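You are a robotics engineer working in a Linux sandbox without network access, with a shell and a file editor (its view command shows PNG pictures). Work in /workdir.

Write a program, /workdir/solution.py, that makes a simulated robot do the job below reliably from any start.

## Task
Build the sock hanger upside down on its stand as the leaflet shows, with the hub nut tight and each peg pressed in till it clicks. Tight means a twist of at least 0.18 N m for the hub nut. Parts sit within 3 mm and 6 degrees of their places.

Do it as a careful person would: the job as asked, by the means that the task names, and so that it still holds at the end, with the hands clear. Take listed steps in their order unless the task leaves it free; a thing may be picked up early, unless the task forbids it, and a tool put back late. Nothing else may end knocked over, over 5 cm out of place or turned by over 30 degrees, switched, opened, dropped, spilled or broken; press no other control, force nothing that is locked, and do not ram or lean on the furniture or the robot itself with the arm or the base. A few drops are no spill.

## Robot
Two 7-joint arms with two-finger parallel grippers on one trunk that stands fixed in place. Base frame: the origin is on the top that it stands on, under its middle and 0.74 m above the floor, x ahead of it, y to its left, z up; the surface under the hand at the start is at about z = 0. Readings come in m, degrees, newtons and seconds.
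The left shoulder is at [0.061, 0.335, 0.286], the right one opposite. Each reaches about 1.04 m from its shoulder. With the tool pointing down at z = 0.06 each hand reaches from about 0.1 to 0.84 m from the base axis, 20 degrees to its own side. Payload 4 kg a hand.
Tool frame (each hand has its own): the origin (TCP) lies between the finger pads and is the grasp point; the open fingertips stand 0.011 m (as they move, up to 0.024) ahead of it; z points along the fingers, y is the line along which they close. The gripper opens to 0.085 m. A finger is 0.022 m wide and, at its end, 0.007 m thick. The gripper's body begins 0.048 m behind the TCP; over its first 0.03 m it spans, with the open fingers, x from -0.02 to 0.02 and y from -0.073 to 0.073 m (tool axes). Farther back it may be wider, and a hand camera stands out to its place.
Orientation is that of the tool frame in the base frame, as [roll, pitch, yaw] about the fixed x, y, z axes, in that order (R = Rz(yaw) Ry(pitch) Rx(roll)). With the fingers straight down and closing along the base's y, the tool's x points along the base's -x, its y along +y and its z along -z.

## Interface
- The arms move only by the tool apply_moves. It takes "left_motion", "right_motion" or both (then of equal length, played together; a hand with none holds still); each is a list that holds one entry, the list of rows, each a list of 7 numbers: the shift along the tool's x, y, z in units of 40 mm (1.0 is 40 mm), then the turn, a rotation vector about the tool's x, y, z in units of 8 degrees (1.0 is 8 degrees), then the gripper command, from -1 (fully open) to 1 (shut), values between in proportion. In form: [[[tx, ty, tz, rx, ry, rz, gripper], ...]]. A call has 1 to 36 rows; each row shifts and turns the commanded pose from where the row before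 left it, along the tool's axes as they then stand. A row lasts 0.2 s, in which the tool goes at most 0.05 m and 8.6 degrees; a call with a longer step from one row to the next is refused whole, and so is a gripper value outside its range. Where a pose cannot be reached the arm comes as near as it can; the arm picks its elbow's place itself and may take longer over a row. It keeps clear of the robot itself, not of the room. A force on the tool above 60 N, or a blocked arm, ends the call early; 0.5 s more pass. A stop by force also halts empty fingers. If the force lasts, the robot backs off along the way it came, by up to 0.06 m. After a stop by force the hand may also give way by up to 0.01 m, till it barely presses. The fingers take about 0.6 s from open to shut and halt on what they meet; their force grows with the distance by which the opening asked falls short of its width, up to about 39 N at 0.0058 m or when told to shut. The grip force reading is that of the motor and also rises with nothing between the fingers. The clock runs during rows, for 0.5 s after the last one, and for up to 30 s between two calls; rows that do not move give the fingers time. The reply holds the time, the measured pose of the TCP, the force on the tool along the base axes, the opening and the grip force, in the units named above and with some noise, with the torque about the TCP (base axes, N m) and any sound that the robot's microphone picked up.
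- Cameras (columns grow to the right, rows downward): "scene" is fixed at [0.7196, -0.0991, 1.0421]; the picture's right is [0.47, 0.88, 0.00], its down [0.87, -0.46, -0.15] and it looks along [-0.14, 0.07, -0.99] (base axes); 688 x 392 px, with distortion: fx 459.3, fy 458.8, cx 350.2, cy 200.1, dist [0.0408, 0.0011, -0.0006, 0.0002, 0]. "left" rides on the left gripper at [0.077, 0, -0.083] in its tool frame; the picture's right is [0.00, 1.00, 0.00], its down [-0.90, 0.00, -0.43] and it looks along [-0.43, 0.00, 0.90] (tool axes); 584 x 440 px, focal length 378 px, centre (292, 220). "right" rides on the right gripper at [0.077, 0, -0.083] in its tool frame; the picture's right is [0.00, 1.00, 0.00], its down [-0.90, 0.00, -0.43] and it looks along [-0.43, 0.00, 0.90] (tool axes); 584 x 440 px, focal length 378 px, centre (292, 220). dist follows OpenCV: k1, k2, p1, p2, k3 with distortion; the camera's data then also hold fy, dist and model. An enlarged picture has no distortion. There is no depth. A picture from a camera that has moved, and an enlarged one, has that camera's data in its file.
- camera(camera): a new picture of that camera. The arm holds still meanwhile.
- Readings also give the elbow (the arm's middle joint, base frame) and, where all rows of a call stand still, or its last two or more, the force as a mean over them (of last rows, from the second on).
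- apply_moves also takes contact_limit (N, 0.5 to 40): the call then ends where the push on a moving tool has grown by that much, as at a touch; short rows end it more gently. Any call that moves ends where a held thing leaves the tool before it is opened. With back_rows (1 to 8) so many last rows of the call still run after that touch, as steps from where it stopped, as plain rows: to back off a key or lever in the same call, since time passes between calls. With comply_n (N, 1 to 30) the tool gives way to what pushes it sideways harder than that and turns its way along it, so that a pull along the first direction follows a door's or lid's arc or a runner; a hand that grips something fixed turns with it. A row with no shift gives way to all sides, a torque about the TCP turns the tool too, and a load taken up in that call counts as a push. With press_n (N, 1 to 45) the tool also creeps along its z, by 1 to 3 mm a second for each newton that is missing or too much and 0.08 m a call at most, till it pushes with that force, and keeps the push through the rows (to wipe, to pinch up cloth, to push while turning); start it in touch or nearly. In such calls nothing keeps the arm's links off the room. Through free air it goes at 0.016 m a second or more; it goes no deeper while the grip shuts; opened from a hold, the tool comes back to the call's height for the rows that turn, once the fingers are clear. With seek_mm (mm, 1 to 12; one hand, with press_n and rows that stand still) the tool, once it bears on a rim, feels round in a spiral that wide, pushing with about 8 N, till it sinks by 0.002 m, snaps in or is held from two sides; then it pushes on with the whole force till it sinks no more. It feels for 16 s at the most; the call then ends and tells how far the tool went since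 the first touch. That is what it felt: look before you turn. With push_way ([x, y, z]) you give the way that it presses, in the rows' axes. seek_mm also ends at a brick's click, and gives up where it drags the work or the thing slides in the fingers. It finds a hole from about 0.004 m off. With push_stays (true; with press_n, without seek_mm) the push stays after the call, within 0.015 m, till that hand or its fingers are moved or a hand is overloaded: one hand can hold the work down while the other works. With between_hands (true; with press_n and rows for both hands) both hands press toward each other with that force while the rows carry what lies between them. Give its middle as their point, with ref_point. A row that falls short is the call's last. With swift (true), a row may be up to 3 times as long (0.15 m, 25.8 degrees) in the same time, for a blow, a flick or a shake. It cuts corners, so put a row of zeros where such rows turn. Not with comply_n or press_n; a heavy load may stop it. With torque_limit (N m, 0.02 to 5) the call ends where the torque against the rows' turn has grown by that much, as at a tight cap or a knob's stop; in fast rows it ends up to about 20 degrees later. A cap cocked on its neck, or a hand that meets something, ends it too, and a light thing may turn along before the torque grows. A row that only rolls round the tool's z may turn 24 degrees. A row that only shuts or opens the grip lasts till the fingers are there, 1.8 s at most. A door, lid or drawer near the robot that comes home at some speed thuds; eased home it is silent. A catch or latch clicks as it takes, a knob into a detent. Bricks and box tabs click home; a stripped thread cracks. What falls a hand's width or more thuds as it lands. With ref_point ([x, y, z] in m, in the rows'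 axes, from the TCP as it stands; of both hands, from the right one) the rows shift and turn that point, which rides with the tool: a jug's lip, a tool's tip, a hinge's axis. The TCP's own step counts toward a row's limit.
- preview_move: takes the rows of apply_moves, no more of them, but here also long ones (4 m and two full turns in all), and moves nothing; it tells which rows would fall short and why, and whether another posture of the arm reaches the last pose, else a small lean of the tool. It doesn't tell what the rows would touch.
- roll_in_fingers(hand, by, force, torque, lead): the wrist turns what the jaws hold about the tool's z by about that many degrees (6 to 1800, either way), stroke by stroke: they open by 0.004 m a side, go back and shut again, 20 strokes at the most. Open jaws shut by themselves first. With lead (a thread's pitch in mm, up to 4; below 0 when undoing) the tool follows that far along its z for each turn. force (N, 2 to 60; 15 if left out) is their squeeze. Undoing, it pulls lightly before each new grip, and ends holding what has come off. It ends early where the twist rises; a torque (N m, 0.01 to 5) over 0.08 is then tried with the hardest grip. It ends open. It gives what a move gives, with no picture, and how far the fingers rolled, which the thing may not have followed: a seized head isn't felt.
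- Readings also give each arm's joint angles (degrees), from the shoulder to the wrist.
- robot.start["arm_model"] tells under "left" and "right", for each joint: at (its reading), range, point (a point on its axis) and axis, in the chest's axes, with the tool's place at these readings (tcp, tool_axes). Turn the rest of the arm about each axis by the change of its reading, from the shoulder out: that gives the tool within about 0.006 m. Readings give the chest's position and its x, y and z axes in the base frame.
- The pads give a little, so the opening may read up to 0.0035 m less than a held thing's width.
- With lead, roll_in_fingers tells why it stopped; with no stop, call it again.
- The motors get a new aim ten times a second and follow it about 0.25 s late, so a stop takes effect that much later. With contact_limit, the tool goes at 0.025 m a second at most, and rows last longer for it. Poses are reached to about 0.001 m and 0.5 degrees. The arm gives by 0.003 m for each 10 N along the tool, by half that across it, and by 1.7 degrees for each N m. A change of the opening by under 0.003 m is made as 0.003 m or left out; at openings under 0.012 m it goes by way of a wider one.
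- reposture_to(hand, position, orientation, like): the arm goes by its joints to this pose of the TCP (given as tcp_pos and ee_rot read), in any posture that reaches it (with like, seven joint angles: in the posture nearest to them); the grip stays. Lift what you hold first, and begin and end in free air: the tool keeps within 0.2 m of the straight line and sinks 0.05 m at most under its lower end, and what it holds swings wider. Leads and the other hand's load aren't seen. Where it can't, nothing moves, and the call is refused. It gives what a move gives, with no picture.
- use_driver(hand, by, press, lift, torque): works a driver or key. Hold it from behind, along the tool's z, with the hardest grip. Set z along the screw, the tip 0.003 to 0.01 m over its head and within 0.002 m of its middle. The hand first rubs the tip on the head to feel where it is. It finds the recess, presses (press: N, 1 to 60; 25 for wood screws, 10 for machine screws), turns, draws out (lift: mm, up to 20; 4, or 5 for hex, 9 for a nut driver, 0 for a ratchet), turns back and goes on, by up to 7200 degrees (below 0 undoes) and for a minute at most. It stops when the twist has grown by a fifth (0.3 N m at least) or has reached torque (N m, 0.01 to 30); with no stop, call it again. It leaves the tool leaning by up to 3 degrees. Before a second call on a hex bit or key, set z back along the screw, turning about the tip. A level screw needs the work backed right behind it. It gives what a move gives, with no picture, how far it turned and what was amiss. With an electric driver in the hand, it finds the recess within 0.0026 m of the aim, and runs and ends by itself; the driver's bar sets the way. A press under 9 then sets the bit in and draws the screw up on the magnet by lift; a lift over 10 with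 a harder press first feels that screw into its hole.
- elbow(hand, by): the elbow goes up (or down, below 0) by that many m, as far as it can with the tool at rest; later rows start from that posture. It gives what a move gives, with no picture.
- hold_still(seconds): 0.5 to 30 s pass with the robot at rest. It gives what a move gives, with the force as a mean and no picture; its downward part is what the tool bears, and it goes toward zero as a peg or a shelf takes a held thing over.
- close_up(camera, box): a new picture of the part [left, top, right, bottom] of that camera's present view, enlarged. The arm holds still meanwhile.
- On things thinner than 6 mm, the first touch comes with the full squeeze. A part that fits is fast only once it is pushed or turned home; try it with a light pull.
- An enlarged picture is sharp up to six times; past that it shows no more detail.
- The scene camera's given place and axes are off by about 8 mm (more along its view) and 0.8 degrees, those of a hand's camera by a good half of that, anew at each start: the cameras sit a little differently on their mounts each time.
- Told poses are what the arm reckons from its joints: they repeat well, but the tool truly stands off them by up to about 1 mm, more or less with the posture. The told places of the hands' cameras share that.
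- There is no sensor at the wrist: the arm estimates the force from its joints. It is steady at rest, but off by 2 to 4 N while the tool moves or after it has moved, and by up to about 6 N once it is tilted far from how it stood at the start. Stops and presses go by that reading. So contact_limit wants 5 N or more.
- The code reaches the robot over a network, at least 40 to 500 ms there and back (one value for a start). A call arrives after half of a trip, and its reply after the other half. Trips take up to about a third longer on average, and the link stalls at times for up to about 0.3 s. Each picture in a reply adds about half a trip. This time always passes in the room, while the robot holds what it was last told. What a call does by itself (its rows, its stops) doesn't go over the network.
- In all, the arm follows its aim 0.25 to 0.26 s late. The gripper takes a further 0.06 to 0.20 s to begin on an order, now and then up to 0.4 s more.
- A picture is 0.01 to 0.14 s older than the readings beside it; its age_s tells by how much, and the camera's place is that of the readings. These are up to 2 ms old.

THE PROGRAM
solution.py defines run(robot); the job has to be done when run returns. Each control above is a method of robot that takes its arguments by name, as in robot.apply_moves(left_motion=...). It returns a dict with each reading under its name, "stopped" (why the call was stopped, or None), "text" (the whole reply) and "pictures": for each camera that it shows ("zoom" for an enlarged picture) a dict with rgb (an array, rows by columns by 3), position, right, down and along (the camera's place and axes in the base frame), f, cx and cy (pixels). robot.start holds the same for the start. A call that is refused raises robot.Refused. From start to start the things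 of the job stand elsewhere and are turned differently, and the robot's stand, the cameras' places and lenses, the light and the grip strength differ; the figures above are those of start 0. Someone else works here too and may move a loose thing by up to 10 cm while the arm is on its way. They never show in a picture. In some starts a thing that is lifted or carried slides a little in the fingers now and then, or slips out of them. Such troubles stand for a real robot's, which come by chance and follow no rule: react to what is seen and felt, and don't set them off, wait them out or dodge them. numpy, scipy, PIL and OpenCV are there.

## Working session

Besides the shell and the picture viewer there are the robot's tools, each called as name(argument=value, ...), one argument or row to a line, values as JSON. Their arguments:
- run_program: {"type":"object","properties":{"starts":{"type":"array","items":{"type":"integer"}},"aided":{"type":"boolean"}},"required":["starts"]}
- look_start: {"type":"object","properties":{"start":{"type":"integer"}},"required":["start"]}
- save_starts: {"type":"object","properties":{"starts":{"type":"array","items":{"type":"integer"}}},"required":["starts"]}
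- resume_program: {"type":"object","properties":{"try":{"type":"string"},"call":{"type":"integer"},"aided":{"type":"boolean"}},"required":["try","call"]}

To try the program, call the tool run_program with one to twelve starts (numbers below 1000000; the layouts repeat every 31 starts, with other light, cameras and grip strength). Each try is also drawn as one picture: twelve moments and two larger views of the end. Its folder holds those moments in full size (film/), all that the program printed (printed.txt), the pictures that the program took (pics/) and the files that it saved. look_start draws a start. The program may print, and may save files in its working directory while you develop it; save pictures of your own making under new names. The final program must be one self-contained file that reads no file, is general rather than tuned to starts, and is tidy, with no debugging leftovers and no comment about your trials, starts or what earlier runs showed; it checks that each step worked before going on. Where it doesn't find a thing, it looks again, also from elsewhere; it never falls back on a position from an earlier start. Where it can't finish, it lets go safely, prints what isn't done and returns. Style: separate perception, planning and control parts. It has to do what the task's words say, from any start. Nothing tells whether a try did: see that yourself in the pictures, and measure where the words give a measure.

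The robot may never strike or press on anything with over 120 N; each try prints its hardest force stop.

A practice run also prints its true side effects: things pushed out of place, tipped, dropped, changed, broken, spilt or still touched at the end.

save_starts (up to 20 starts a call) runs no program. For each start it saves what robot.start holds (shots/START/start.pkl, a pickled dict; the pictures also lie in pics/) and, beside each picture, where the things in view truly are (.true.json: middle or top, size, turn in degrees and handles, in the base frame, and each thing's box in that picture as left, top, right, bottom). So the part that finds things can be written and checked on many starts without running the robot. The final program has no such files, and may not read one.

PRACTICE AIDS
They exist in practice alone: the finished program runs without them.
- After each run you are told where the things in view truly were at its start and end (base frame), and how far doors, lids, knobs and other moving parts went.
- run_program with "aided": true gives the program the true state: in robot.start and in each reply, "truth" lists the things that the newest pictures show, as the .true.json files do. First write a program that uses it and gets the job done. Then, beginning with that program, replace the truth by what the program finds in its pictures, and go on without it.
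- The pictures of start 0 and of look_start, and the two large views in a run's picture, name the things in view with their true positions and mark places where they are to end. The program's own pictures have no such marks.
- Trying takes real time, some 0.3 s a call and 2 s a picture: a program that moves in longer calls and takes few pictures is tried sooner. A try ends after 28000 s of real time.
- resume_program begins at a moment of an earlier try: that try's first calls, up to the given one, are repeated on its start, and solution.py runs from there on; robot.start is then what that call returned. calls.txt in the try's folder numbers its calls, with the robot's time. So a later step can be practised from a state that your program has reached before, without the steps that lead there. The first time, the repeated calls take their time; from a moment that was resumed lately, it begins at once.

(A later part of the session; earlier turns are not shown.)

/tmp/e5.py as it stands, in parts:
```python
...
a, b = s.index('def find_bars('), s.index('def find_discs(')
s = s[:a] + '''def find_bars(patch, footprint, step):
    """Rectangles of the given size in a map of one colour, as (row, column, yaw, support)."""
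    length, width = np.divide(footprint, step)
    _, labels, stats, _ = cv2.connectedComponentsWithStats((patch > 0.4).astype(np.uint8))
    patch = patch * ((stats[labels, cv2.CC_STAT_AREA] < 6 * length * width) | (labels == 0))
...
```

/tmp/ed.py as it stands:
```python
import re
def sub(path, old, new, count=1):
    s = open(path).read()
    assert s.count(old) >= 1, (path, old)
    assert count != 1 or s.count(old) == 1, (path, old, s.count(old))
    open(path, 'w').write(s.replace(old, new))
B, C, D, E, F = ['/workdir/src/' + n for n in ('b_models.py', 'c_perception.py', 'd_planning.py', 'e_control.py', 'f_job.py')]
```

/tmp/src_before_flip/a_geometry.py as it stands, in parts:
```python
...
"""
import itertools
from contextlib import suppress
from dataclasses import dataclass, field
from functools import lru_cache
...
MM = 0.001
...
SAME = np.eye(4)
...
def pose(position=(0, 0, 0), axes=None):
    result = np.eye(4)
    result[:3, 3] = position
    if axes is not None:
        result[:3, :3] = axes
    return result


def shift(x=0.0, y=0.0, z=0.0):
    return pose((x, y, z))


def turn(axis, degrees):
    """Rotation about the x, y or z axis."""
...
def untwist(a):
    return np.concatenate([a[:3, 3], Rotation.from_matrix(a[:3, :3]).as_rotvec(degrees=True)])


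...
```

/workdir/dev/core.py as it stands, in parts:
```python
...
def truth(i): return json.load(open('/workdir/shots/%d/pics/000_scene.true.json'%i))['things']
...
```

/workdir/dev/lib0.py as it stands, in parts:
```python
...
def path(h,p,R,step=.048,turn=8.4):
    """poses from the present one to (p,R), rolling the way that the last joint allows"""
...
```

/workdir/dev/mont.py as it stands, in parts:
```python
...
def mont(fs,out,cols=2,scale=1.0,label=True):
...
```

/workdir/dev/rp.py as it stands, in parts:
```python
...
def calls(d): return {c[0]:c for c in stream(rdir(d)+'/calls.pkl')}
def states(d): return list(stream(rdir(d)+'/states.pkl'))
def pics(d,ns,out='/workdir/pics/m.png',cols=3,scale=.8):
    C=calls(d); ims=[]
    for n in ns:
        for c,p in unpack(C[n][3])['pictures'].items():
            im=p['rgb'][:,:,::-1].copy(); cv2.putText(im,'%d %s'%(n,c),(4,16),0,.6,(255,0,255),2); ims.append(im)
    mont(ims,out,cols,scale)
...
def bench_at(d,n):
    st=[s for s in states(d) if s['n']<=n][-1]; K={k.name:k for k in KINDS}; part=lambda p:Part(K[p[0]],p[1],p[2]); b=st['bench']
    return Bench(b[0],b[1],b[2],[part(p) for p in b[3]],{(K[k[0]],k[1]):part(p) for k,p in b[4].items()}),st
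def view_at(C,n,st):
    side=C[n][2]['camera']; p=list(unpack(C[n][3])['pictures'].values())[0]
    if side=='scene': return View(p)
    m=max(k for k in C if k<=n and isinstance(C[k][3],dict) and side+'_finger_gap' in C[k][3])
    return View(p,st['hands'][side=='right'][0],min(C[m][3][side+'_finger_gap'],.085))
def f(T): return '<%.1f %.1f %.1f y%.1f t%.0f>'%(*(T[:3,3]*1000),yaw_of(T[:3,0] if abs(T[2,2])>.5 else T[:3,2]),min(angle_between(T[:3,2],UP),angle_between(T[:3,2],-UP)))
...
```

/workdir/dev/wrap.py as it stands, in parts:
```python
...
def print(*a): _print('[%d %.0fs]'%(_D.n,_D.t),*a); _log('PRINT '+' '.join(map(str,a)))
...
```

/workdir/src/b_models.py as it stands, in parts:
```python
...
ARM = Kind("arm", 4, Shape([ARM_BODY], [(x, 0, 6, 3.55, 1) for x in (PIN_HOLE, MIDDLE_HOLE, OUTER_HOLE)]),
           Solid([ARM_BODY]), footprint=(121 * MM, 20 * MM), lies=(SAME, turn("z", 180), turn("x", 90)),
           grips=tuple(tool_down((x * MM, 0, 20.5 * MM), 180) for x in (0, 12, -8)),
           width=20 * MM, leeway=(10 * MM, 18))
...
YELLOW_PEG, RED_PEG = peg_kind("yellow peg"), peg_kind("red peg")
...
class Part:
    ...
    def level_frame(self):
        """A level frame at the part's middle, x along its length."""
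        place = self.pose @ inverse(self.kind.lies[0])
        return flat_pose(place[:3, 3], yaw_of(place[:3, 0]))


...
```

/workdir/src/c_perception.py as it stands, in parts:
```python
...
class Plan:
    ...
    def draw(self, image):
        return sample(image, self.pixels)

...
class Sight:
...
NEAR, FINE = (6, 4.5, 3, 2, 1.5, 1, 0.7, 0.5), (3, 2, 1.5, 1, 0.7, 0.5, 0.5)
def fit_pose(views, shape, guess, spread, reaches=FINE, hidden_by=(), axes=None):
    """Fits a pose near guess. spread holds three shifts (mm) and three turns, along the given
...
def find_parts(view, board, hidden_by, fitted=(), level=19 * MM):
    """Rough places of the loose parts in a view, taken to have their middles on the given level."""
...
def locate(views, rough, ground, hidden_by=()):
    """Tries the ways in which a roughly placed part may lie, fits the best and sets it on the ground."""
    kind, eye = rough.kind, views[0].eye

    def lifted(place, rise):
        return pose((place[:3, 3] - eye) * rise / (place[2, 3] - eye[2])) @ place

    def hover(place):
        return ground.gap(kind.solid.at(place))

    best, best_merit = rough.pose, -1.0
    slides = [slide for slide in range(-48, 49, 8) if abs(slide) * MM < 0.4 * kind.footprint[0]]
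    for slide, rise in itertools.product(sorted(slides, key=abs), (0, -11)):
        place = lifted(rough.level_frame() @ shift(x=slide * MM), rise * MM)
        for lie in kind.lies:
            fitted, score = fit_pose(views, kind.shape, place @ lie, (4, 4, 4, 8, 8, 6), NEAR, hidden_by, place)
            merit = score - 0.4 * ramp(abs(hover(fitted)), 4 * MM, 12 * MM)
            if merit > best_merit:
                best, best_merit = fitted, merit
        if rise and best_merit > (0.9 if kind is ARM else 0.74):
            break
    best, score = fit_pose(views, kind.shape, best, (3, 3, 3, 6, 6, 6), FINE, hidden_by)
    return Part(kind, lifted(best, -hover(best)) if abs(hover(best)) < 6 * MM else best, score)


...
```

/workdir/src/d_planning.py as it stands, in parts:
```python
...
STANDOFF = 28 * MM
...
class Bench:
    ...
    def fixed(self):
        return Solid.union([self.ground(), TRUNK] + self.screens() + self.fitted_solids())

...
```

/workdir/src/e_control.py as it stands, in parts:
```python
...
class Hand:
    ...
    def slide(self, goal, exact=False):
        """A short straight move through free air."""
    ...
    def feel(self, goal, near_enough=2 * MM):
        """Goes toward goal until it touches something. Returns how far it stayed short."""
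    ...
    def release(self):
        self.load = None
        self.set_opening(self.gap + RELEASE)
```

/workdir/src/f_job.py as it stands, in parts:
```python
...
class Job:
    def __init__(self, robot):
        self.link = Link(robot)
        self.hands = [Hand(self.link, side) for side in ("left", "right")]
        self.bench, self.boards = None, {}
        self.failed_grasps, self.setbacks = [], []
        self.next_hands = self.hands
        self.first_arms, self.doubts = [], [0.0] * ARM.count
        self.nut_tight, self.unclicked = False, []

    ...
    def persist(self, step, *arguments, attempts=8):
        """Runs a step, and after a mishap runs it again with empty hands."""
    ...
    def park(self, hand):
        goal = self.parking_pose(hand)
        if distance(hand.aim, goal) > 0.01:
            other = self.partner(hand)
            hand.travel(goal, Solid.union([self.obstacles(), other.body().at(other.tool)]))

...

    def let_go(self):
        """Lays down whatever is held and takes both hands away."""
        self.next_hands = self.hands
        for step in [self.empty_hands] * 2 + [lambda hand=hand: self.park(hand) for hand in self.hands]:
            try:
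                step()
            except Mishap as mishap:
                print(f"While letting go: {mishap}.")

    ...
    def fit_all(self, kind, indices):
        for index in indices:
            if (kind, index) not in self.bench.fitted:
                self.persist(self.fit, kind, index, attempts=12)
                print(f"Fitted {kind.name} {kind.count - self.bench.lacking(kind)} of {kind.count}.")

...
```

```bash
cd /workdir; cat > /tmp/e2.py <<'EOF'
exec(open('/tmp/ed.py').read())
s=open(C).read()
a=s.index('    best, best_merit = rough.pose, -1.0'); b=s.index('    best, score = fit_pose(views, kind.shape, best, (3, 3, 3, 6, 6, 6)')
s=s[:a]+'''    level = rough.level_frame()
    slides = [slide for slide in sorted(range(-48, 49, 8), key=abs) if abs(slide) * MM < 0.4 * kind.footprint[0]]
    rounds = [[lifted(level @ shift(x=slide * MM), rise * MM) for rise in (0, -11)] for slide in slides]
    rounds.insert(1, [lifted(level, -2 * MM) @ turn(axis, tip) for axis in "xy" for tip in (15, -15)])
    best, best_merit = rough.pose, -1.0
    for places in rounds:
        for place, lie in itertools.product(places, kind.lies):
            fitted, score = fit_pose(views, kind.shape, place @ lie, (4, 4, 4, 8, 8, 6), NEAR, hidden_by, place)
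            merit = score - np.interp(hover(fitted) / MM, (-12, -4, 4, 12), (0.7, 0, 0, 0.4))
            if merit > best_merit:
                best, best_merit = fitted, merit
        if best_merit > (0.9 if kind is ARM else 0.74):
            break
'''+s[b:]
open(C,'w').write(s)
sub('/workdir/src/a_geometry.py','import itertools\n','import itertools\nfrom collections import deque\n')
sub(F,'self.failed_grasps, self.setbacks = [], []','self.failed_grasps, self.setbacks = [], deque(maxlen=7)')
sub(F,'self.setbacks = []','self.setbacks.clear()',2)
sub(F,'self.persist(self.fit, kind, index, attempts=12)','self.persist(self.fit, kind, index, attempts=20)')
sub(F,'''    def let_go(self):
        """Lays down whatever is held and takes both hands away."""
        self.next_hands = self.hands
        for step in [self.empty_hands] * 2 + [lambda hand=hand: self.park(hand) for hand in self.hands]:
            try:
                step()
''','''    def set_down(self, hand):
        """Lowers the load onto whatever is below it and lets go of it there."""
        if hand.load:
            hand.feel(shift(z=-hand.aim[2, 3]) @ hand.aim)
            hand.release()
            hand.slide(hand.aim @ shift(z=-STANDOFF))

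    def let_go(self):
        """Lays down whatever is held and takes both hands away."""
        self.next_hands = self.hands
        steps = [(self.empty_hands,)] * 2 + list(itertools.product((self.set_down, self.park), self.hands))
        for step, *arguments in steps:
            try:
                step(*arguments)
''')
EOF
python /tmp/e2.py; cd dev; ./tr 015_start6 60 86 150 | grep -v "fit_pose\|find_parts"
```

```text
 60 120.0 # L mv1 +1.3s <504.4 -9.6 114.4 y0.6 t0> g7.3 q2=47 q7=-16 ez0.57 
 60 120.0 shut_on -> True
 61 121.6 # L mv4 torque_limit=0.25 +1.6s <504.3 -9.8 114.4 y-7.3 t0> g7.3 F[0, -1, 0] q2=47 q7=-10 ez0.57 
 61 121.6 turn_against -> False
 62 122.9 # L mv1 +1.3s <504.3 -9.8 114.3 y-7.3 t0> g29.9 q2=47 q7=-10 ez0.57 
 63 124.1 # L mv2 +1.2s <504.5 -10.0 142.5 y-7.3 t0> g29.9 F[0, 0, -1] q2=45 q7=-10 ez0.58 
 64 124.1 # close_up left box=(149, 120, 431, 333)
 64 124.1 fit (arm, 0)
 65 127.8 # L mv11 +3.7s <449.2 420.2 330.6 y20.0 t0> g29.9 F[0, 0, 1] q2=16 q7=8 ez0.69 
 65 127.8 inspect (right, arm<596.2 -5.9 19.9 y-83.8 t1> s0.97)
 66 130.9 # R mv11 +3.1s <594.9 -4.6 138.9 y-83.4 t0> g85.3 F[0, 2, -2] q2=57 q7=-94 ez0.51 
 67 130.9 # camera right
 68 130.9 # close_up right box=(104, 32, 472, 309)
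 68 130.9 locate -> arm<553.0 -129.7 18.2 y-173.8 t0> s0.00
 68 130.9 locate -> yellow<530.5 66.5 25.3 y161.4 t88> s0.84
 68 130.9 locate -> arm<594.9 -6.4 18.5 y-83.8 t1> s0.99
 68 130.9 inspect -> arm<594.9 -6.4 18.5 y-83.8 t1> s0.99
 68 130.9 pick (right, arm<594.9 -6.4 18.5 y-83.8 t1> s0.99)
 68 130.9 plan_grasp -> Grasp(<599.1 -5.9 41.1 y96.2 t11> o34 w20 c4.4)
 68 130.9 approach (right, arm<594.9 -6.4 18.5 y-83.8 t1> s0.99, <599.1 -5.9 41.1 y96.2 t11>, 0.034)
 69 138.8 # R mv23 +7.9s <603.2 -4.6 67.7 y96.5 t11> g34.3 F[-1, 1, -2] q2=66 q7=72 ez0.46 
 70 138.8 # close_up right box=(40, 34, 550, 418)
 71 140.4 # R mv2 +1.6s <600.8 -4.8 57.1 y96.5 t11> g34.3 F[0, 1, -3] q2=66 q7=72 ez0.46 
 72 141.6 # R mv2 +1.2s <601.8 -5.2 57.1 y95.9 t11> g34.3 F[0, 3, -2] q2=66 q7=72 ez0.46 
 72 141.6 approach -> <598.9 -6.0 40.9 y96.1 t11>
 73 143.2 # R mv2 cl=6 +1.6s <598.7 -5.7 40.3 y96.0 t11> g34.3 F[0, 0, -1] q2=67 q7=72 ez0.45 
 73 143.2 feel -> -0.0005894
 74 144.5 # R mv1 +1.3s <598.9 -5.7 40.6 y96.0 t11> g20.8 F[0, 0, -1] q2=67 q7=72 ez0.45 
 74 144.5 shut_on -> True
 75 145.7 # R mv2 +1.2s <604.1 -5.5 68.7 y96.0 t11> g20.8 F[-2, 1, -3] q2=66 q7=72 ez0.46 
 75 145.7 line_up (right, 0)
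 76 151.6 # R mv25 +5.9s <459.8 44.9 135.0 y-49.5 t0> g20.8 F[0, 2, -3] q2=46 q7=-68 ez0.57 
 77 151.6 # close_up right box=(0, 0, 584, 440)
 77 151.6 fit_load -> (Load(arm [-6.8, -0.9, 26.7, -0.8, -178.5, 0.2] w20), 0.6639)
 77 151.6 line_up -> <463.3 39.0 109.1 y-50.2 t2>
 77 151.6 lay_arm (right, 0, <463.3 39.0 109.1 y-50.2 t2>)
 78 153.8 # R mv2 +2.2s <464.0 39.0 123.9 y-50.3 t2> g20.8 F[-2, 2, -3] q2=47 q7=-66 ez0.57 
 79 155.0 # R mv2 +1.2s <462.7 39.4 124.0 y-50.3 t2> g20.8 F[-2, 2, -3] q2=47 q7=-66 ez0.57 
 80 156.2 # R mv2 +1.2s <463.6 39.0 124.4 y-50.3 t1> g20.8 F[0, 2, -2] q2=47 q7=-66 ez0.57 
 81 157.7 # R mv2 cl=6 +1.5s <463.3 39.5 115.2 y-50.3 t1> g20.3 F[0, 3, -2] q2=47 q7=-66 ez0.57 stopped=stopped in row 2 (right hand): the force on th
 82 159.1 # R mv2 cl=7 +1.4s <463.4 39.5 111.2 y-50.4 t1> g20.3 F[-1, 2, -2] q2=48 q7=-66 ez0.57 stopped=stopped in row 2 (right hand): the force on t
 82 159.1 feel -> 0.004078
 83 160.3 # R mv1 +1.2s <463.4 39.5 111.2 y-50.4 t1> g34.8 F[-1, 2, -2] q2=48 q7=-66 ez0.57 
 84 161.4 # R mv2 +1.1s <463.2 39.0 154.4 y-50.3 t2> g34.8 F[1, 2, -2] q2=45 q7=-68 ez0.58 
 85 161.4 # close_up right box=(0, 0, 584, 440)
 85 161.4 PRINT Trying again: the arm does not lie true on its pin.
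 85 161.4 fit (arm, 0)
 85 161.4 inspect (right, arm<615.6 -273.3 19.0 y132.2 t0> s0.84)
 86 164.7 # R mv9 +3.3s <616.0 -274.2 138.1 y-48.0 t0> g85.3 F[-2, 4, -3] q2=47 q7=-30 ez0.57 
```

```bash
cd /workdir/dev; ./tr 015_start6 76 85 150 | grep "fit_pose";  ./tr 015_start6 105 150 150 | grep -v "find_parts\|# R mv[0-9]* +"; python rp.py 015_start6 70 77 85 115 121 127
```

```text
 77 151.6 fit_pose -> (<505.6 -9.3 76.8 y130.1 t0>, 0.6421)
 77 151.6 fit_pose -> (<505.7 -9.6 76.8 y128.7 t0>, 0.5124)
 77 151.6 fit_pose -> (<505.6 -9.4 76.7 y133.1 t0>, 0.5525)
 77 151.6 fit_pose -> (<505.6 -9.3 76.7 y130.3 t0>, 0.6503)
 85 161.4 fit_pose -> (<458.9 44.0 82.4 y131.0 t0>, 0.2139)
 85 161.4 fit_pose -> (<462.2 46.7 82.3 y126.6 t1>, 0.2194)
 85 161.4 fit_pose -> (<457.6 42.7 82.2 y133.1 t0>, 0.2557)
 85 161.4 fit_pose -> (<465.6 48.9 82.5 y121.7 t0>, 0.2069)
 85 161.4 fit_pose -> (<453.2 38.3 82.5 y139.8 t0>, 0.2659)
105 188.1 # close_up right box=(0, 0, 584, 440)
105 188.1 fit_pose -> (<459.3 45.0 82.2 y130.7 t0>, 0.8836)
105 188.1 lay_arm -> True
105 188.1 PRINT Fitted arm 1 of 4.
105 188.1 fit (arm, 1)
105 188.1 inspect (right, arm<550.9 -125.7 19.0 y-173.8 t0> s0.83)
107 190.9 # camera right
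107 190.9 fit_pose -> (<504.9 -9.9 -0.2 y90.2 t0>, 0.4495)
108 190.9 # close_up right box=(110, 36, 474, 310)
108 190.9 locate -> arm<556.8 -129.5 18.3 y5.8 t1> s0.99
108 190.9 inspect -> arm<556.8 -129.5 18.3 y5.8 t1> s0.99
108 190.9 pick (right, arm<556.8 -129.5 18.3 y5.8 t1> s0.99)
108 190.9 plan_grasp -> Grasp(<551.4 -129.7 40.7 y-174.0 t14> o34 w20 c2.9)
108 190.9 approach (right, arm<556.8 -129.5 18.3 y5.8 t1> s0.99, <551.4 -129.7 40.7 y-174.0 t14>, 0.034)
110 199.0 # close_up right box=(53, 31, 530, 390)
110 199.0 fit_pose -> (<556.9 -130.3 18.2 y5.9 t1>, 0.8697)
113 202.9 approach -> <551.4 -130.6 40.6 y-173.9 t14>
114 204.5 # R mv2 cl=6 +1.6s <551.4 -129.5 40.5 y-173.5 t14> g33.5 F[-1, 0, 0] q2=42 q7=137 ez0.60 
114 204.5 feel -> -5.234e-05
115 205.9 shut_on -> True
116 207.0 line_up (right, 1)
118 212.5 # close_up right box=(0, 0, 584, 440)
118 212.5 fit_load -> (Load(arm [-0.6, -0.3, 24.2, -0.0, -166.4, 0.1] w20), 0.6906)
118 212.5 fit_pose -> (<504.4 -8.9 76.4 y130.7 t0>, 0.6526)
118 212.5 fit_pose -> (<504.6 -8.9 76.4 y126.8 t0>, 0.4585)
118 212.5 fit_pose -> (<504.6 -9.0 76.4 y134.0 t0>, 0.4423)
118 212.5 fit_pose -> (<504.5 -8.9 76.4 y130.3 t0>, 0.6532)
118 212.5 line_up -> <454.8 -51.5 105.8 y40.3 t14>
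118 212.5 lay_arm (right, 1, <454.8 -51.5 105.8 y40.3 t14>)
122 218.1 # R mv2 cl=6 +1.5s <454.8 -51.1 113.0 y40.3 t14> g20.0 F[1, 2, -4] q2=45 q7=15 ez0.58 stopped=stopped in row 2 (right hand): the force on th
123 219.3 # R mv2 cl=7 +1.2s <454.6 -51.3 112.3 y40.3 t13> g20.0 F[0, 2, -1] q2=45 q7=15 ez0.58 stopped=stopped in row 2 (right hand): the force on th
123 219.3 feel -> 0.008468
124 220.5 lay_arm -> False
124 220.5 line_up (right, 1)
126 221.5 # close_up right box=(0, 0, 584, 440)
126 221.5 fit_load -> (Load(arm [-0.7, -0.5, 24.2, -0.3, -166.0, 0.1] w20), 0.731)
126 221.5 fit_pose -> (<504.6 -9.1 76.4 y131.0 t0>, 0.6762)
126 221.5 fit_pose -> (<504.7 -9.1 76.4 y126.6 t0>, 0.4526)
126 221.5 fit_pose -> (<504.5 -9.1 76.4 y131.5 t0>, 0.6564)
126 221.5 fit_pose -> (<504.7 -9.0 76.4 y130.3 t0>, 0.6313)
126 221.5 line_up -> <455.4 -51.6 105.8 y40.1 t14>
126 221.5 lay_arm (right, 1, <455.4 -51.6 105.8 y40.1 t14>)
130 226.9 # R mv2 cl=6 +1.4s <455.7 -51.2 113.3 y40.3 t14> g20.0 F[-1, 2, -1] q2=45 q7=14 ez0.58 stopped=stopped in row 1 (right hand): the force on t
131 228.2 # R mv2 cl=7 +1.3s <455.4 -51.8 112.8 y40.2 t14> g20.0 F[0, 1, -4] q2=45 q7=14 ez0.58 stopped=stopped in row 1 (right hand): the force on th
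131 228.2 feel -> 0.009029
132 229.3 lay_arm -> False
132 229.3 line_up (right, 1)
134 230.3 # close_up right box=(0, 0, 584, 440)
134 230.3 fit_load -> (Load(arm [-0.4, -0.6, 24.7, -0.3, -165.9, 0.1] w20), 0.7227)
134 230.3 fit_pose -> (<504.9 -8.7 76.4 y131.8 t0>, 0.5887)
134 230.3 fit_pose -> (<505.0 -8.7 76.4 y127.4 t0>, 0.4013)
134 230.3 fit_pose -> (<504.8 -8.8 76.4 y132.7 t0>, 0.5985)
134 230.3 fit_pose -> (<505.1 -8.7 76.4 y130.3 t0>, 0.4356)
134 230.3 line_up -> <455.7 -51.3 106.2 y40.1 t14>
134 230.3 lay_arm (right, 1, <455.7 -51.3 106.2 y40.1 t14>)
136 233.6 # R mv2 cl=6 +1.6s <455.7 -50.8 113.7 y40.2 t14> g20.0 F[0, 1, 0] q2=45 q7=14 ez0.58 stopped=stopped in row 1 (right hand): the force on the
137 234.8 # R mv2 cl=7 +1.2s <455.4 -50.8 112.7 y40.0 t14> g20.0 F[0, 1, -2] q2=45 q7=14 ez0.58 stopped=stopped in row 2 (right hand): the force on th
137 234.8 feel -> 0.008546
138 236.0 lay_arm -> False
138 236.0 PRINT Trying again: the arm does not go onto its seat.
138 236.0 put_aside (right)
138 236.0 plan_put_aside -> <590.6 -265.3 41.8 y44.8 t14>
140 241.5 # R mv2 cl=6 +2.3s <591.2 -265.4 41.0 y44.9 t14> g20.0 F[0, 0, -2] q2=55 q7=40 ez0.52 stopped=stopped in row 1 (right hand): the force on th
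140 241.5 feel -> 0.01121
142 244.0 fit (arm, 1)
142 244.0 inspect (right, arm<586.3 -269.6 17.2 y-134.8 t0> s1.00)
144 245.4 # camera right
144 245.4 fit_pose -> (<504.9 -9.1 -0.1 y90.1 t0>, 0.9111)
145 245.4 # close_up right box=(110, 37, 471, 310)
145 245.4 locate -> arm<456.2 -309.4 18.3 y51.8 t1> s0.76
145 245.4 locate -> arm<587.6 -269.0 18.7 y-134.6 t1> s0.97
145 245.4 inspect -> arm<587.6 -269.0 18.7 y-134.6 t1> s0.97
145 245.4 pick (right, arm<587.6 -269.0 18.7 y-134.6 t1> s0.97)
145 245.4 plan_grasp -> Grasp(<587.3 -269.1 39.7 y45.4 t1> o34 w20 c0.1)
145 245.4 approach (right, arm<587.6 -269.0 18.7 y-134.6 t1> s0.97, <587.3 -269.1 39.7 y45.4 t1>, 0.034)
147 252.3 # close_up right box=(40, 32, 549, 416)
147 252.3 fit_pose -> (<587.3 -269.1 18.7 y-134.6 t1>, 0.9921)
148 253.9 approach -> <587.0 -269.2 39.7 y45.4 t1>
149 255.5 # R mv2 cl=6 +1.6s <586.8 -269.1 39.6 y45.7 t1> g34.3 F[-2, 3, -1] q2=47 q7=50 ez0.57 
149 255.5 feel -> -7.211e-05
150 256.7 shut_on -> True
```

```bash
cd /workdir/dev; python -c "
from rp import *
pics('015_start6',[70,77,85,110,118,134],cols=3,scale=.85)"; ls ../runs/015_start6; ./tr 015_start6 150 166 150 | grep  "fit_load\|feel\|line_up ->"
```

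```text
calls.pkl
calls.txt
film
film.png
pics
printed.txt
solution.py
states.pkl
trace.txt
153 260.8 fit_load -> (Load(arm [-0.4, -0.1, 22.0, 0.1, 178.7, -0.0] w20), 0.7636)
153 260.8 line_up -> <450.2 -55.6 104.2 y40.1 t1>
158 267.4 feel -> 0.00949
161 269.5 fit_load -> (Load(arm [-0.6, -0.5, 22.2, 0.6, 178.8, -0.1] w20), 0.7494)
161 269.5 line_up -> <450.0 -55.6 104.4 y39.8 t1>
163 272.9 feel -> 0.00132
```

View /workdir/pics/m.png

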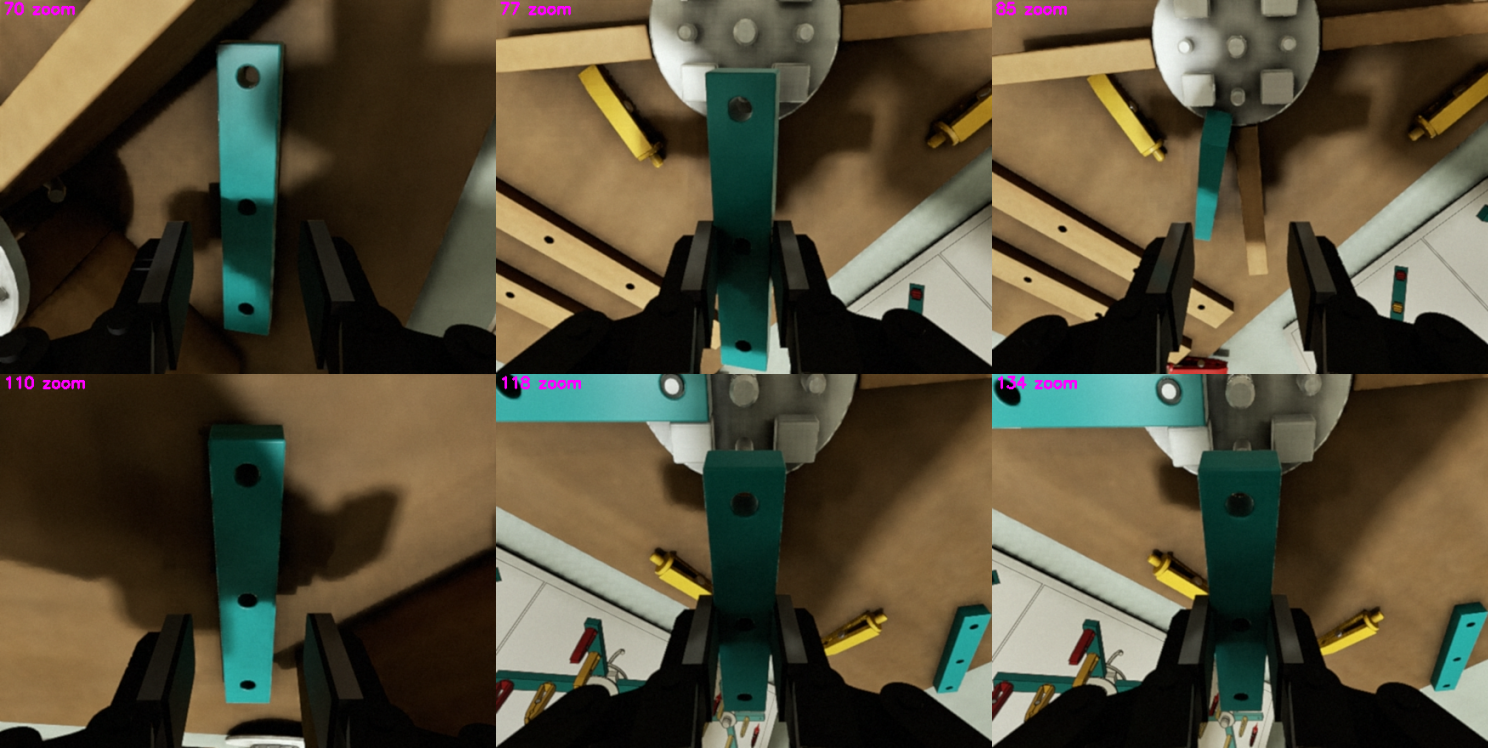

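```bash
cd /workdir/runs; for d in 011* 012* 013* 014* 015*; do echo "== $d"; awk '/fit_load -> \(Load\(arm/{l=$0; sub(/.*Load\(arm /,"",l); sub(/ w20\),/,"",l)} /lay_arm \(/{inl=1; t=$0; sub(/.* t/,"t",t); n=$1} inl&&/feel ->/{f=$NF} inl&&(/lay_arm ->/||/PRINT Trying/){printf "%s %s %s short %.1f %s\n", n, l, t, f*1000, $NF; inl=0}' $d/trace.txt | awk '{ok=($NF=="True"); if(!ok || $(NF-1)>3.4) print; else c++} END{print "  plain ok:",c}'; done
```

```text
== 011_start1
  plain ok: 4
== 011_start11
  plain ok: 4
== 011_start3
  plain ok: 4
== 011_start5
  plain ok: 4
== 012_start0
  plain ok: 4
== 012_start11
89 [-1.5, -0.3, 21.7, -0.2, 179.4, -0.1] 0.5721) t1>) short 1.3 pin.
  plain ok: 4
== 012_start2
  plain ok: 4
== 012_start4
  plain ok: 4
== 013_start0
  plain ok: 
== 014_start0
  plain ok: 5
== 015_start1
  plain ok: 4
== 015_start10
  plain ok: 4
== 015_start6
77 [-6.8, -0.9, 26.7, -0.8, -178.5, 0.2] 0.6639) t2>) short 4.1 pin.
118 [-0.6, -0.3, 24.2, -0.0, -166.4, 0.1] 0.6906) t14>) short 8.5 False
126 [-0.7, -0.5, 24.2, -0.3, -166.0, 0.1] 0.731) t14>) short 9.0 False
134 [-0.4, -0.6, 24.7, -0.3, -165.9, 0.1] 0.7227) t14>) short 8.5 False
153 [-0.4, -0.1, 22.0, 0.1, 178.7, -0.0] 0.7636) t1>) short 9.5 False
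  plain ok: 4
== 015_start7
  plain ok: 4
== 015_start8
  plain ok: 4
```

```bash
cd /workdir/dev; grep -h "calibrate ->" ../runs/015_start*/trace.txt | cut -c1-170; ./tr 015_start6 86 210 150 | grep  "fit_load\|feel\|line_up ->\|fit_pose -> (<50.* 7[0-9]\.\| 8[12]\.. y" | awk '{k=$1; if ($3=="fit_pose"){last[k]=$0; if(prev!=k && prevline!=""){print prevline}; prev=k; prevline=$0} else {if(prevline!="")print prevline; prevline=""; print}}'; python - <<'E'
from rp import *
for d in ('015_start6','015_start8','015_start7'):
    st=states(d)[-1]
    print(d,[np.round(untwist(h[0])*[1e3,1e3,1e3,1,1,1],2).tolist() for h in st['hands']])
print([(t['name'],t['centre']) for t in truth(6) if 'hub' in t['name'] or 'stand' in t['name']])
E
```

```text
 11   18.4  calibrate -> (<-4.3 -2.9 3.6 y-0.4 t0>, <505.3 -8.8 -0.3 y90.7 t0>, <505.2 -8.9 75.7 y135.7 t0>, 0.7266)
 20   33.8  calibrate -> (<-1.2 1.1 0.9 y-0.2 t0>, <505.7 -10.5 -1.2 y90.0 t0>, <505.8 -10.6 74.8 y135.2 t0>, 0.7115)
 11   17.4  calibrate -> (<6.3 1.9 -2.5 y-0.3 t0>, <504.6 -9.3 0.4 y90.7 t0>, <504.5 -9.6 76.4 y135.7 t0>, 0.7236)
 20   31.9  calibrate -> (<-0.2 -2.3 2.3 y-0.5 t1>, <503.9 -9.4 -2.3 y90.3 t0>, <504.0 -9.6 73.7 y135.4 t0>, 0.7185)
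 14   28.5  calibrate -> (<-0.2 -0.2 -5.1 y-0.3 t0>, <505.5 -10.1 0.5 y90.4 t0>, <505.5 -10.1 76.5 y135.3 t0>, 0.6889)
 23   44.8  calibrate -> (<-1.5 3.3 9.7 y0.2 t0>, <504.9 -9.6 -0.0 y90.2 t0>, <504.8 -9.7 76.0 y135.2 t0>, 0.6885)
 11   17.6  calibrate -> (<0.4 -3.0 4.6 y-0.6 t1>, <505.6 -9.2 0.1 y90.3 t0>, <505.5 -9.3 76.1 y135.3 t0>, 0.7522)
 20   32.2  calibrate -> (<-2.3 1.2 -4.3 y-0.1 t0>, <506.1 -9.7 0.4 y90.0 t0>, <506.0 -9.7 76.4 y135.0 t0>, 0.7354)
 11   19.8  calibrate -> (<-1.4 1.1 0.7 y0.2 t0>, <506.7 -11.2 1.4 y89.9 t0>, <506.6 -11.2 77.4 y134.9 t0>, 0.698)
 20   36.1  calibrate -> (<0.4 -2.2 -4.2 y-0.2 t0>, <504.8 -10.6 -1.5 y89.9 t0>, <504.8 -10.7 74.5 y134.9 t0>, 0.7449)
 94 173.5 feel -> -9.044e-05
 98 179.6 fit_load -> (Load(arm [0.4, -0.2, 21.2, -0.2, 179.7, -0.1] w20), 0.6901)
 98 179.6 fit_pose -> (<505.4 -9.4 76.4 y130.3 t0>, 0.6515)
 98 179.6 line_up -> <458.5 45.5 103.7 y-49.5 t0>
102 185.4 feel -> 0.002178
105 188.1 fit_pose -> (<459.3 45.0 82.2 y130.7 t0>, 0.8836)
114 204.5 feel -> -5.234e-05
118 212.5 fit_load -> (Load(arm [-0.6, -0.3, 24.2, -0.0, -166.4, 0.1] w20), 0.6906)
118 212.5 fit_pose -> (<504.5 -8.9 76.4 y130.3 t0>, 0.6532)
118 212.5 line_up -> <454.8 -51.5 105.8 y40.3 t14>
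123 219.3 feel -> 0.008468
126 221.5 fit_load -> (Load(arm [-0.7, -0.5, 24.2, -0.3, -166.0, 0.1] w20), 0.731)
126 221.5 fit_pose -> (<504.7 -9.0 76.4 y130.3 t0>, 0.6313)
126 221.5 line_up -> <455.4 -51.6 105.8 y40.1 t14>
131 228.2 feel -> 0.009029
134 230.3 fit_load -> (Load(arm [-0.4, -0.6, 24.7, -0.3, -165.9, 0.1] w20), 0.7227)
134 230.3 fit_pose -> (<505.1 -8.7 76.4 y130.3 t0>, 0.4356)
134 230.3 line_up -> <455.7 -51.3 106.2 y40.1 t14>
137 234.8 feel -> 0.008546
140 241.5 feel -> 0.01121
149 255.5 feel -> -7.211e-05
153 260.8 fit_load -> (Load(arm [-0.4, -0.1, 22.0, 0.1, 178.7, -0.0] w20), 0.7636)
153 260.8 fit_pose -> (<505.0 -9.1 76.2 y130.2 t0>, 0.6249)
153 260.8 line_up -> <450.2 -55.6 104.2 y40.1 t1>
158 267.4 feel -> 0.00949
161 269.5 fit_load -> (Load(arm [-0.6, -0.5, 22.2, 0.6, 178.8, -0.1] w20), 0.7494)
161 269.5 fit_pose -> (<504.4 -8.9 76.1 y130.2 t0>, 0.7037)
161 269.5 line_up -> <450.0 -55.6 104.4 y39.8 t1>
163 272.9 feel -> 0.00132
166 275.4 fit_pose -> (<450.1 -55.2 81.8 y-139.8 t1>, 0.8889)
173 288.5 feel -> 0.0009297
177 298.8 fit_load -> (Load(arm [-0.6, -0.6, 23.2, 0.3, 179.7, -0.2] w20), 0.7094)
177 298.8 fit_pose -> (<504.4 -10.0 76.1 y130.3 t0>, 0.6988)
177 298.8 line_up -> <550.9 -63.9 105.3 y130.1 t0>
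179 302.2 feel -> 0.001487
182 304.6 fit_pose -> (<550.7 -64.5 82.8 y-49.9 t1>, 0.9444)
184 309.2 inspect (left, arm<459.3 45.4 82.7 y130.3 t0> s0.50)
192 323.3 feel -> -0.0006263
196 333.6 fit_load -> (Load(arm [49.5, -0.4, 37.3, 14.1, 119.9, -120.1] w12), 0.9276)
198 343.6 feel -> -0.0008768
204 352.8 fit_load -> (Load(arm [-0.4, -0.9, 21.1, -0.0, 179.5, 0.6] w20), 0.7816)
204 352.8 fit_pose -> (<505.3 -10.3 76.1 y130.5 t0>, 0.7657)
204 352.8 line_up -> <559.2 36.7 103.2 y-139.5 t1>
206 356.2 feel -> 0.002374
015_start6 [[-0.2, -0.17, -5.1, 0.12, 0.15, -0.3], [-1.47, 3.35, 9.74, 0.26, 0.4, 0.23]]
015_start8 [[-1.36, 1.15, 0.67, 0.33, -0.24, 0.19], [0.43, -2.17, -4.17, -0.24, -0.22, -0.22]]
015_start7 [[0.37, -2.96, 4.62, 0.83, -0.4, -0.63], [-2.28, 1.22, -4.29, -0.47, -0.01, -0.07]]
[('hub nut', [0.676, -0.103, 0.021]), ('hanger hub', [0.505, -0.01, 0.055])]
```

```bash
cd /workdir/dev; cat ../runs/015_start8/printed.txt | grep -v Fitted; for r in "168 177" "532 541"; do ./tr 015_start8 $r 150 | grep -v "find_parts\|fit_pose\|camera\|close_up"; echo; done; cat ../runs/015_start10/printed.txt | grep -v Fitted; ./tr 015_start10 274 306 150 | grep -v "find_parts\|fit_pose\|camera\|close_up\|# . mv[0-9]* +"
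```

```text
[143 368s] The hub nut is tight.
[176 415s] Trying again: the fingers missed the yellow peg.
[179 418s] Trying again: the yellow peg is not where it was seen.
[198 453s] Trying again: the yellow peg slipped out of the right hand.
[281 592s] Trying again: the yellow peg does not sit in the right hand as it should.
[334 686s] Trying again: the yellow peg does not sit in the right hand as it should.
[358 732s] Trying again: the yellow peg has slid in the fingers.
[434 857s] Trying again: the red peg has slid in the fingers.
[540 1030s] Trying again: the fingers missed the red peg.
[562 1075s] Trying again: the red peg has slid in the fingers.
[605 1150s] The sock hanger is built.
calls 605, t 1150, cpu 70
168 405.8 # L mv3 +5.3s <706.4 280.1 65.6 y50.5 t2> g28.8 F[-1, 1, -1] q2=64 q7=-31 ez0.46 
170 407.4 # L mv2 +1.6s <707.4 280.1 55.0 y51.0 t2> g28.8 F[-1, 2, -2] q2=66 q7=-31 ez0.46 
171 408.5 # L mv2 +1.1s <708.0 281.4 53.7 y51.0 t2> g28.8 F[-2, 1, 0] q2=66 q7=-31 ez0.45 
172 409.7 # L mv2 +1.2s <707.8 281.6 54.7 y51.0 t2> g28.8 F[0, 0, -1] q2=66 q7=-31 ez0.46 
172 409.7 approach -> <708.4 281.6 37.7 y51.1 t2>
173 411.4 # L mv2 cl=6 +1.7s <707.7 282.6 38.0 y51.0 t2> g28.8 F[2, 0, -1] q2=67 q7=-30 ez0.45 
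173 411.4 feel -> 0.0003539
174 412.7 # L mv1 +1.3s <707.8 282.6 38.3 y51.0 t2> g0.0 F[2, 0, -1] q2=67 q7=-30 ez0.45 
174 412.7 shut_on -> False
175 413.9 # L mv1 +1.2s <707.8 282.6 38.2 y51.0 t2> g28.8 F[1, 0, -1] q2=67 q7=-30 ez0.45 
176 415.1 # L mv2 +1.2s <707.3 282.0 66.5 y51.0 t2> g28.8 F[-1, 1, -1] q2=64 q7=-31 ez0.46 
176 415.1 PRINT Trying again: the fingers missed the yellow peg.
176 415.1 fit (yellow peg, 0)
176 415.1 inspect (left, yellow<686.1 164.0 20.8 y156.0 t87> s0.74)
177 417.9 # L mv10 +2.8s <687.5 162.2 140.4 y-24.4 t1> g85.3 F[-2, 2, -1] q2=58 q7=25 ez0.50 

532 1017.8 locate -> red<311.9 151.5 13.1 y-85.0 t89> s0.86
532 1017.8 inspect -> red<311.9 151.5 13.1 y-85.0 t89> s0.86
532 1017.8 pick (right, red<311.9 151.5 13.1 y-85.0 t89> s0.86)
532 1017.8 plan_grasp -> Grasp(<312.3 144.9 35.3 y95.0 t1> o29 w15 c0.5)
532 1017.8 approach (right, red<311.9 151.5 13.1 y-85.0 t89> s0.86, <312.3 144.9 35.3 y95.0 t1>, 0.029)
533 1022.0 # R mv3 +4.2s <310.6 144.8 64.2 y95.1 t1> g29.1 F[2, -1, -1] q2=51 q7=10 ez0.56 
535 1023.6 # R mv2 +1.6s <310.5 146.5 52.7 y95.1 t1> g29.1 F[1, 0, 0] q2=52 q7=10 ez0.55 
536 1024.8 # R mv2 +1.2s <312.2 146.8 52.0 y95.6 t1> g29.1 F[1, 1, 0] q2=52 q7=10 ez0.55 
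536 1024.8 approach -> <312.1 146.3 35.3 y95.3 t1>
537 1026.4 # R mv2 cl=6 +1.6s <312.4 146.0 35.3 y95.6 t1> g29.1 F[0, 1, 0] q2=53 q7=10 ez0.54 
537 1026.4 feel -> -1.591e-05
538 1028.2 # R mv1 +1.8s <312.7 146.9 37.7 y95.6 t1> g0.0 F[-1, 0, 1] q2=53 q7=10 ez0.54 stopped=stopped in row 1 (right hand): the held thing left th
538 1028.2 shut_on -> False
539 1029.4 # R mv1 +1.2s <312.6 147.0 37.6 y95.6 t1> g28.8 F[-1, 1, 0] q2=53 q7=10 ez0.54 
540 1030.5 # R mv2 +1.1s <311.8 147.2 63.5 y95.1 t1> g28.8 q2=51 q7=10 ez0.56 
540 1030.5 PRINT Trying again: the fingers missed the red peg.
540 1030.5 fit (red peg, 3)
541 1035.0 # R mv17 +4.5s <449.3 -421.8 328.4 y-0.1 t0> g28.8 F[-1, 0, 1] q2=13 q7=12 ez0.70 

[160 368s] The hub nut is tight.
[207 433s] Trying again: the yellow peg has moved.
[284 545s] Trying again: the fingers missed the yellow peg.
[297 563s] Trying again: the fingers missed the yellow peg.
[470 811s] The sock hanger is built.
calls 470, t 811, cpu 52
275 531.8 locate -> yellow<692.5 38.7 14.9 y68.7 t89> s0.74
275 531.8 inspect -> yellow<692.5 38.7 14.9 y68.7 t89> s0.74
275 531.8 pick (left, yellow<692.5 38.7 14.9 y68.7 t89> s0.74)
275 531.8 plan_grasp -> Grasp(<694.3 45.0 37.2 y68.7 t2> o29 w15 c2.4)
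275 531.8 approach (left, yellow<692.5 38.7 14.9 y68.7 t89> s0.74, <694.3 45.0 37.2 y68.7 t2>, 0.029)
280 540.0 approach -> <696.9 44.6 37.1 y68.7 t2>
281 541.5 # L mv2 cl=6 +1.5s <696.5 44.6 36.2 y68.6 t2> g28.9 F[1, 0, 2] q2=70 q7=-82 ez0.43 
281 541.5 feel -> -0.000905
282 542.7 shut_on -> False
284 544.7 PRINT Trying again: the fingers missed the yellow peg.
284 544.7 fit (yellow peg, 3)
285 547.9 inspect (right, yellow<695.1 38.4 14.8 y68.7 t89> s0.74)
288 551.5 locate -> yellow<691.5 37.7 11.8 y68.1 t89> s0.89
288 551.5 inspect -> yellow<691.5 37.7 11.8 y68.1 t89> s0.89
288 551.5 pick (right, yellow<691.5 37.7 11.8 y68.1 t89> s0.89)
288 551.5 plan_grasp -> Grasp(<687.9 34.4 37.8 y68.1 t5> o29 w15 c5.8)
288 551.5 approach (right, yellow<691.5 37.7 11.8 y68.1 t89> s0.89, <687.9 34.4 37.8 y68.1 t5>, 0.029)
293 558.2 approach -> <689.7 35.5 37.7 y68.1 t5>
294 559.6 # R mv2 cl=6 +1.4s <689.4 35.6 37.9 y67.9 t5> g28.9 F[-1, 0, 1] q2=73 q7=33 ez0.41 
294 559.6 feel -> 0.0001872
295 560.6 shut_on -> False
297 562.7 PRINT Trying again: the fingers missed the yellow peg.
297 562.7 fit (yellow peg, 3)
298 566.3 inspect (left, yellow<693.3 38.8 11.7 y68.1 t89> s0.89)
301 569.3 locate -> yellow<693.0 36.5 8.1 y68.2 t88> s0.75
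301 569.3 inspect -> yellow<693.0 36.5 8.1 y68.2 t88> s0.75
301 569.3 pick (left, yellow<693.0 36.5 8.1 y68.2 t88> s0.75)
301 569.3 plan_grasp -> Grasp(<701.7 61.4 29.0 y68.2 t4> o26 w16 c5.6)
301 569.3 approach (left, yellow<693.0 36.5 8.1 y68.2 t88> s0.75, <701.7 61.4 29.0 y68.2 t4>, 0.0255)
306 576.2 approach -> <702.0 61.3 29.1 y68.9 t4>
```

```bash
cd /workdir/dev; ./tr 015_start8 160 170 150 | grep -v "# . mv"; ./tr 015_start8 190 199 150 | grep -v "find_parts\|# . mv[0-9]* +"; python -c "
from rp import *
pics('015_start8',[166,167,169,531,532,534],cols=3,scale=.85)"
```

```text
163 394.3 # camera right
163 394.3 fit_pose -> (<455.3 39.5 81.2 y134.5 t0>, 0.9614)
163 394.3 fit_pose -> (<455.0 -62.6 81.2 y-135.2 t0>, 0.8897)
163 394.3 fit_pose -> (<556.4 -62.5 81.3 y-44.4 t0>, 0.9371)
163 394.3 fit_pose -> (<556.4 38.4 81.2 y44.9 t0>, 0.9821)
163 394.3 fit (yellow peg, 0)
164 397.7 inspect (left, yellow<701.8 271.7 17.6 y-132.1 t87> s0.75)
166 400.5 # camera left
166 400.5 fit_pose -> (<505.8 -10.7 1.7 y90.0 t0>, 0.746)
166 400.5 find_parts -> (hub nut<699.9 215.2 14.7 y90.0 t0> s0.52, yellow<686.1 164.0 20.8 y156.0 t87> s0.74, yellow<664.3 71.9 20.8 y-138.0 t87> s0.6
167 400.5 # close_up left box=(152, 69, 438, 285)
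167 400.5 locate -> yellow<704.4 275.9 17.3 y50.6 t88> s0.69
167 400.5 inspect -> yellow<704.4 275.9 17.3 y50.6 t88> s0.69
167 400.5 pick (left, yellow<704.4 275.9 17.3 y50.6 t88> s0.69)
167 400.5 plan_grasp -> Grasp(<708.2 281.0 37.7 y50.6 t2> o29 w15 c0.4)
167 400.5 approach (left, yellow<704.4 275.9 17.3 y50.6 t88> s0.69, <708.2 281.0 37.7 y50.6 t2>, 0.029)
169 405.8 # close_up left box=(150, 149, 444, 371)
169 405.8 fit_pose -> (<704.6 276.5 17.3 y51.1 t88>, 0.4908)
191 438.8 # close_up left box=(115, 165, 479, 440)
191 438.8 fit_load -> (Load(yellow peg [-6.8, -0.4, 15.5, -81.3, -0.7, -160.5] w12), 0.6676)
193 445.3 # R mv2 cl=6 +2.6s <505.3 90.0 143.0 y-90.3 t16> g30.8 F[-1, -1, 0] q2=42 q7=-111 ez0.60 
193 445.3 feel -> -0.0001839
194 446.7 shut_on -> True
197 451.7 line_up (right, 0)
198 452.9 PRINT Trying again: the yellow peg slipped out of the right hand.
199 454.1 fit (yellow peg, 0)
```

View /workdir/pics/m.png

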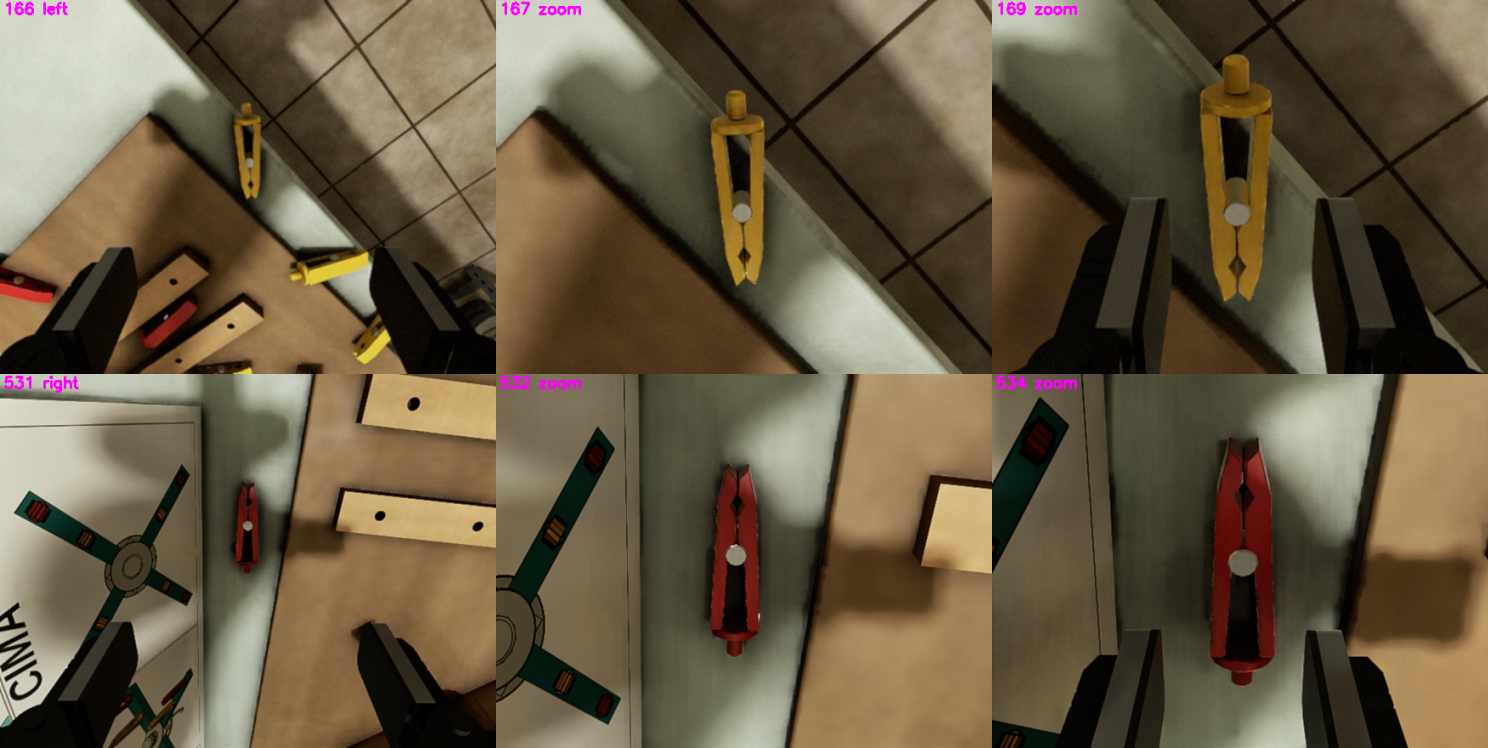

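```bash
cd /workdir/dev; cat > /tmp/p1.py <<'E'
import sys; sys.path.insert(0,'/workdir/dev')
from rp import *
ims=[]
for d,ns,g,kind in (('015_start8',(166,167,169),(704.4,275.9,17.3,50.6),YELLOW_PEG),('015_start8',(531,532,534),(311.9,151.5,13.1,-85),RED_PEG)):
    C=calls(d); b,st=bench_at(d,ns[0]); vs=[view_at(C,n,st) for n in ns]
    rough=min((p for p in find_parts(vs[0],b.board,[]) if p.kind is kind),key=lambda p:np.linalg.norm(p.pose[:2,3]*1e3-g[:2]))
    p=locate(vs[:2],rough,b.fixed()); print(f(p.pose),p.score,b.board[2,3],np.round(p.pose[:3,:3],2)[2])
    print(' joint',[(f(T),round(s,2)) for T,s in [fit_pose(vs,kind.shape,p.pose,(4,4,4,8,8,6),NEAR)]])
    e=vs[0].eye
    for z in (7.5,10,13):
        q=pose((p.pose[:3,3]-e)*(z*MM+b.board[2,3]-p.pose[2,3])/(p.pose[2,3]-e[2]))@p.pose
        T,s=fit_pose(vs[:2],kind.shape,q,(3,3,0,3,3,6),NEAR,(),SAME); print('  ',z,f(T),round(s,2), 'second',round(fit_pose(vs[2:],kind.shape,T,(2,2,.3,0,0,2),FINE,(),SAME)[1],2))
        if z==7.5:
            for v in vs[1:]:
                im=draw(v,kind.shape,T); ims.append(cv2.resize(im[:, 150:440],None,fx=1.6,fy=1.6))
mont(ims,'/workdir/pics/m.png',4,.85)
E
python /tmp/p1.py
```

```text
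<701.0 272.5 13.8 y50.3 t74> 0.5744102001190186 -0.0014242431271138708 [0.07 0.96 0.27]
 joint [('<700.4 271.8 12.6 y50.2 t76>', 0.55)]
   7.5 <697.9 269.0 6.1 y50.5 t75> 0.49 second 0.45
   10 <698.5 269.6 8.6 y50.3 t74> 0.53 second 0.43
   13 <700.3 271.6 11.6 y50.4 t76> 0.58 second 0.51
<312.0 150.4 10.0 y-85.0 t90> 0.8601362705230713 0.0017719341510542882 [0.01 1.   0.01]
 joint [('<311.7 151.9 13.8 y-84.8 t89>', 0.76)]
   7.5 <312.0 149.7 9.3 y-84.8 t88> 0.76 second 0.76
   10 <312.0 150.9 11.8 y-85.1 t89> 0.87 second 0.83
   13 <311.9 152.3 14.8 y-85.2 t90> 0.89 second 0.67
```

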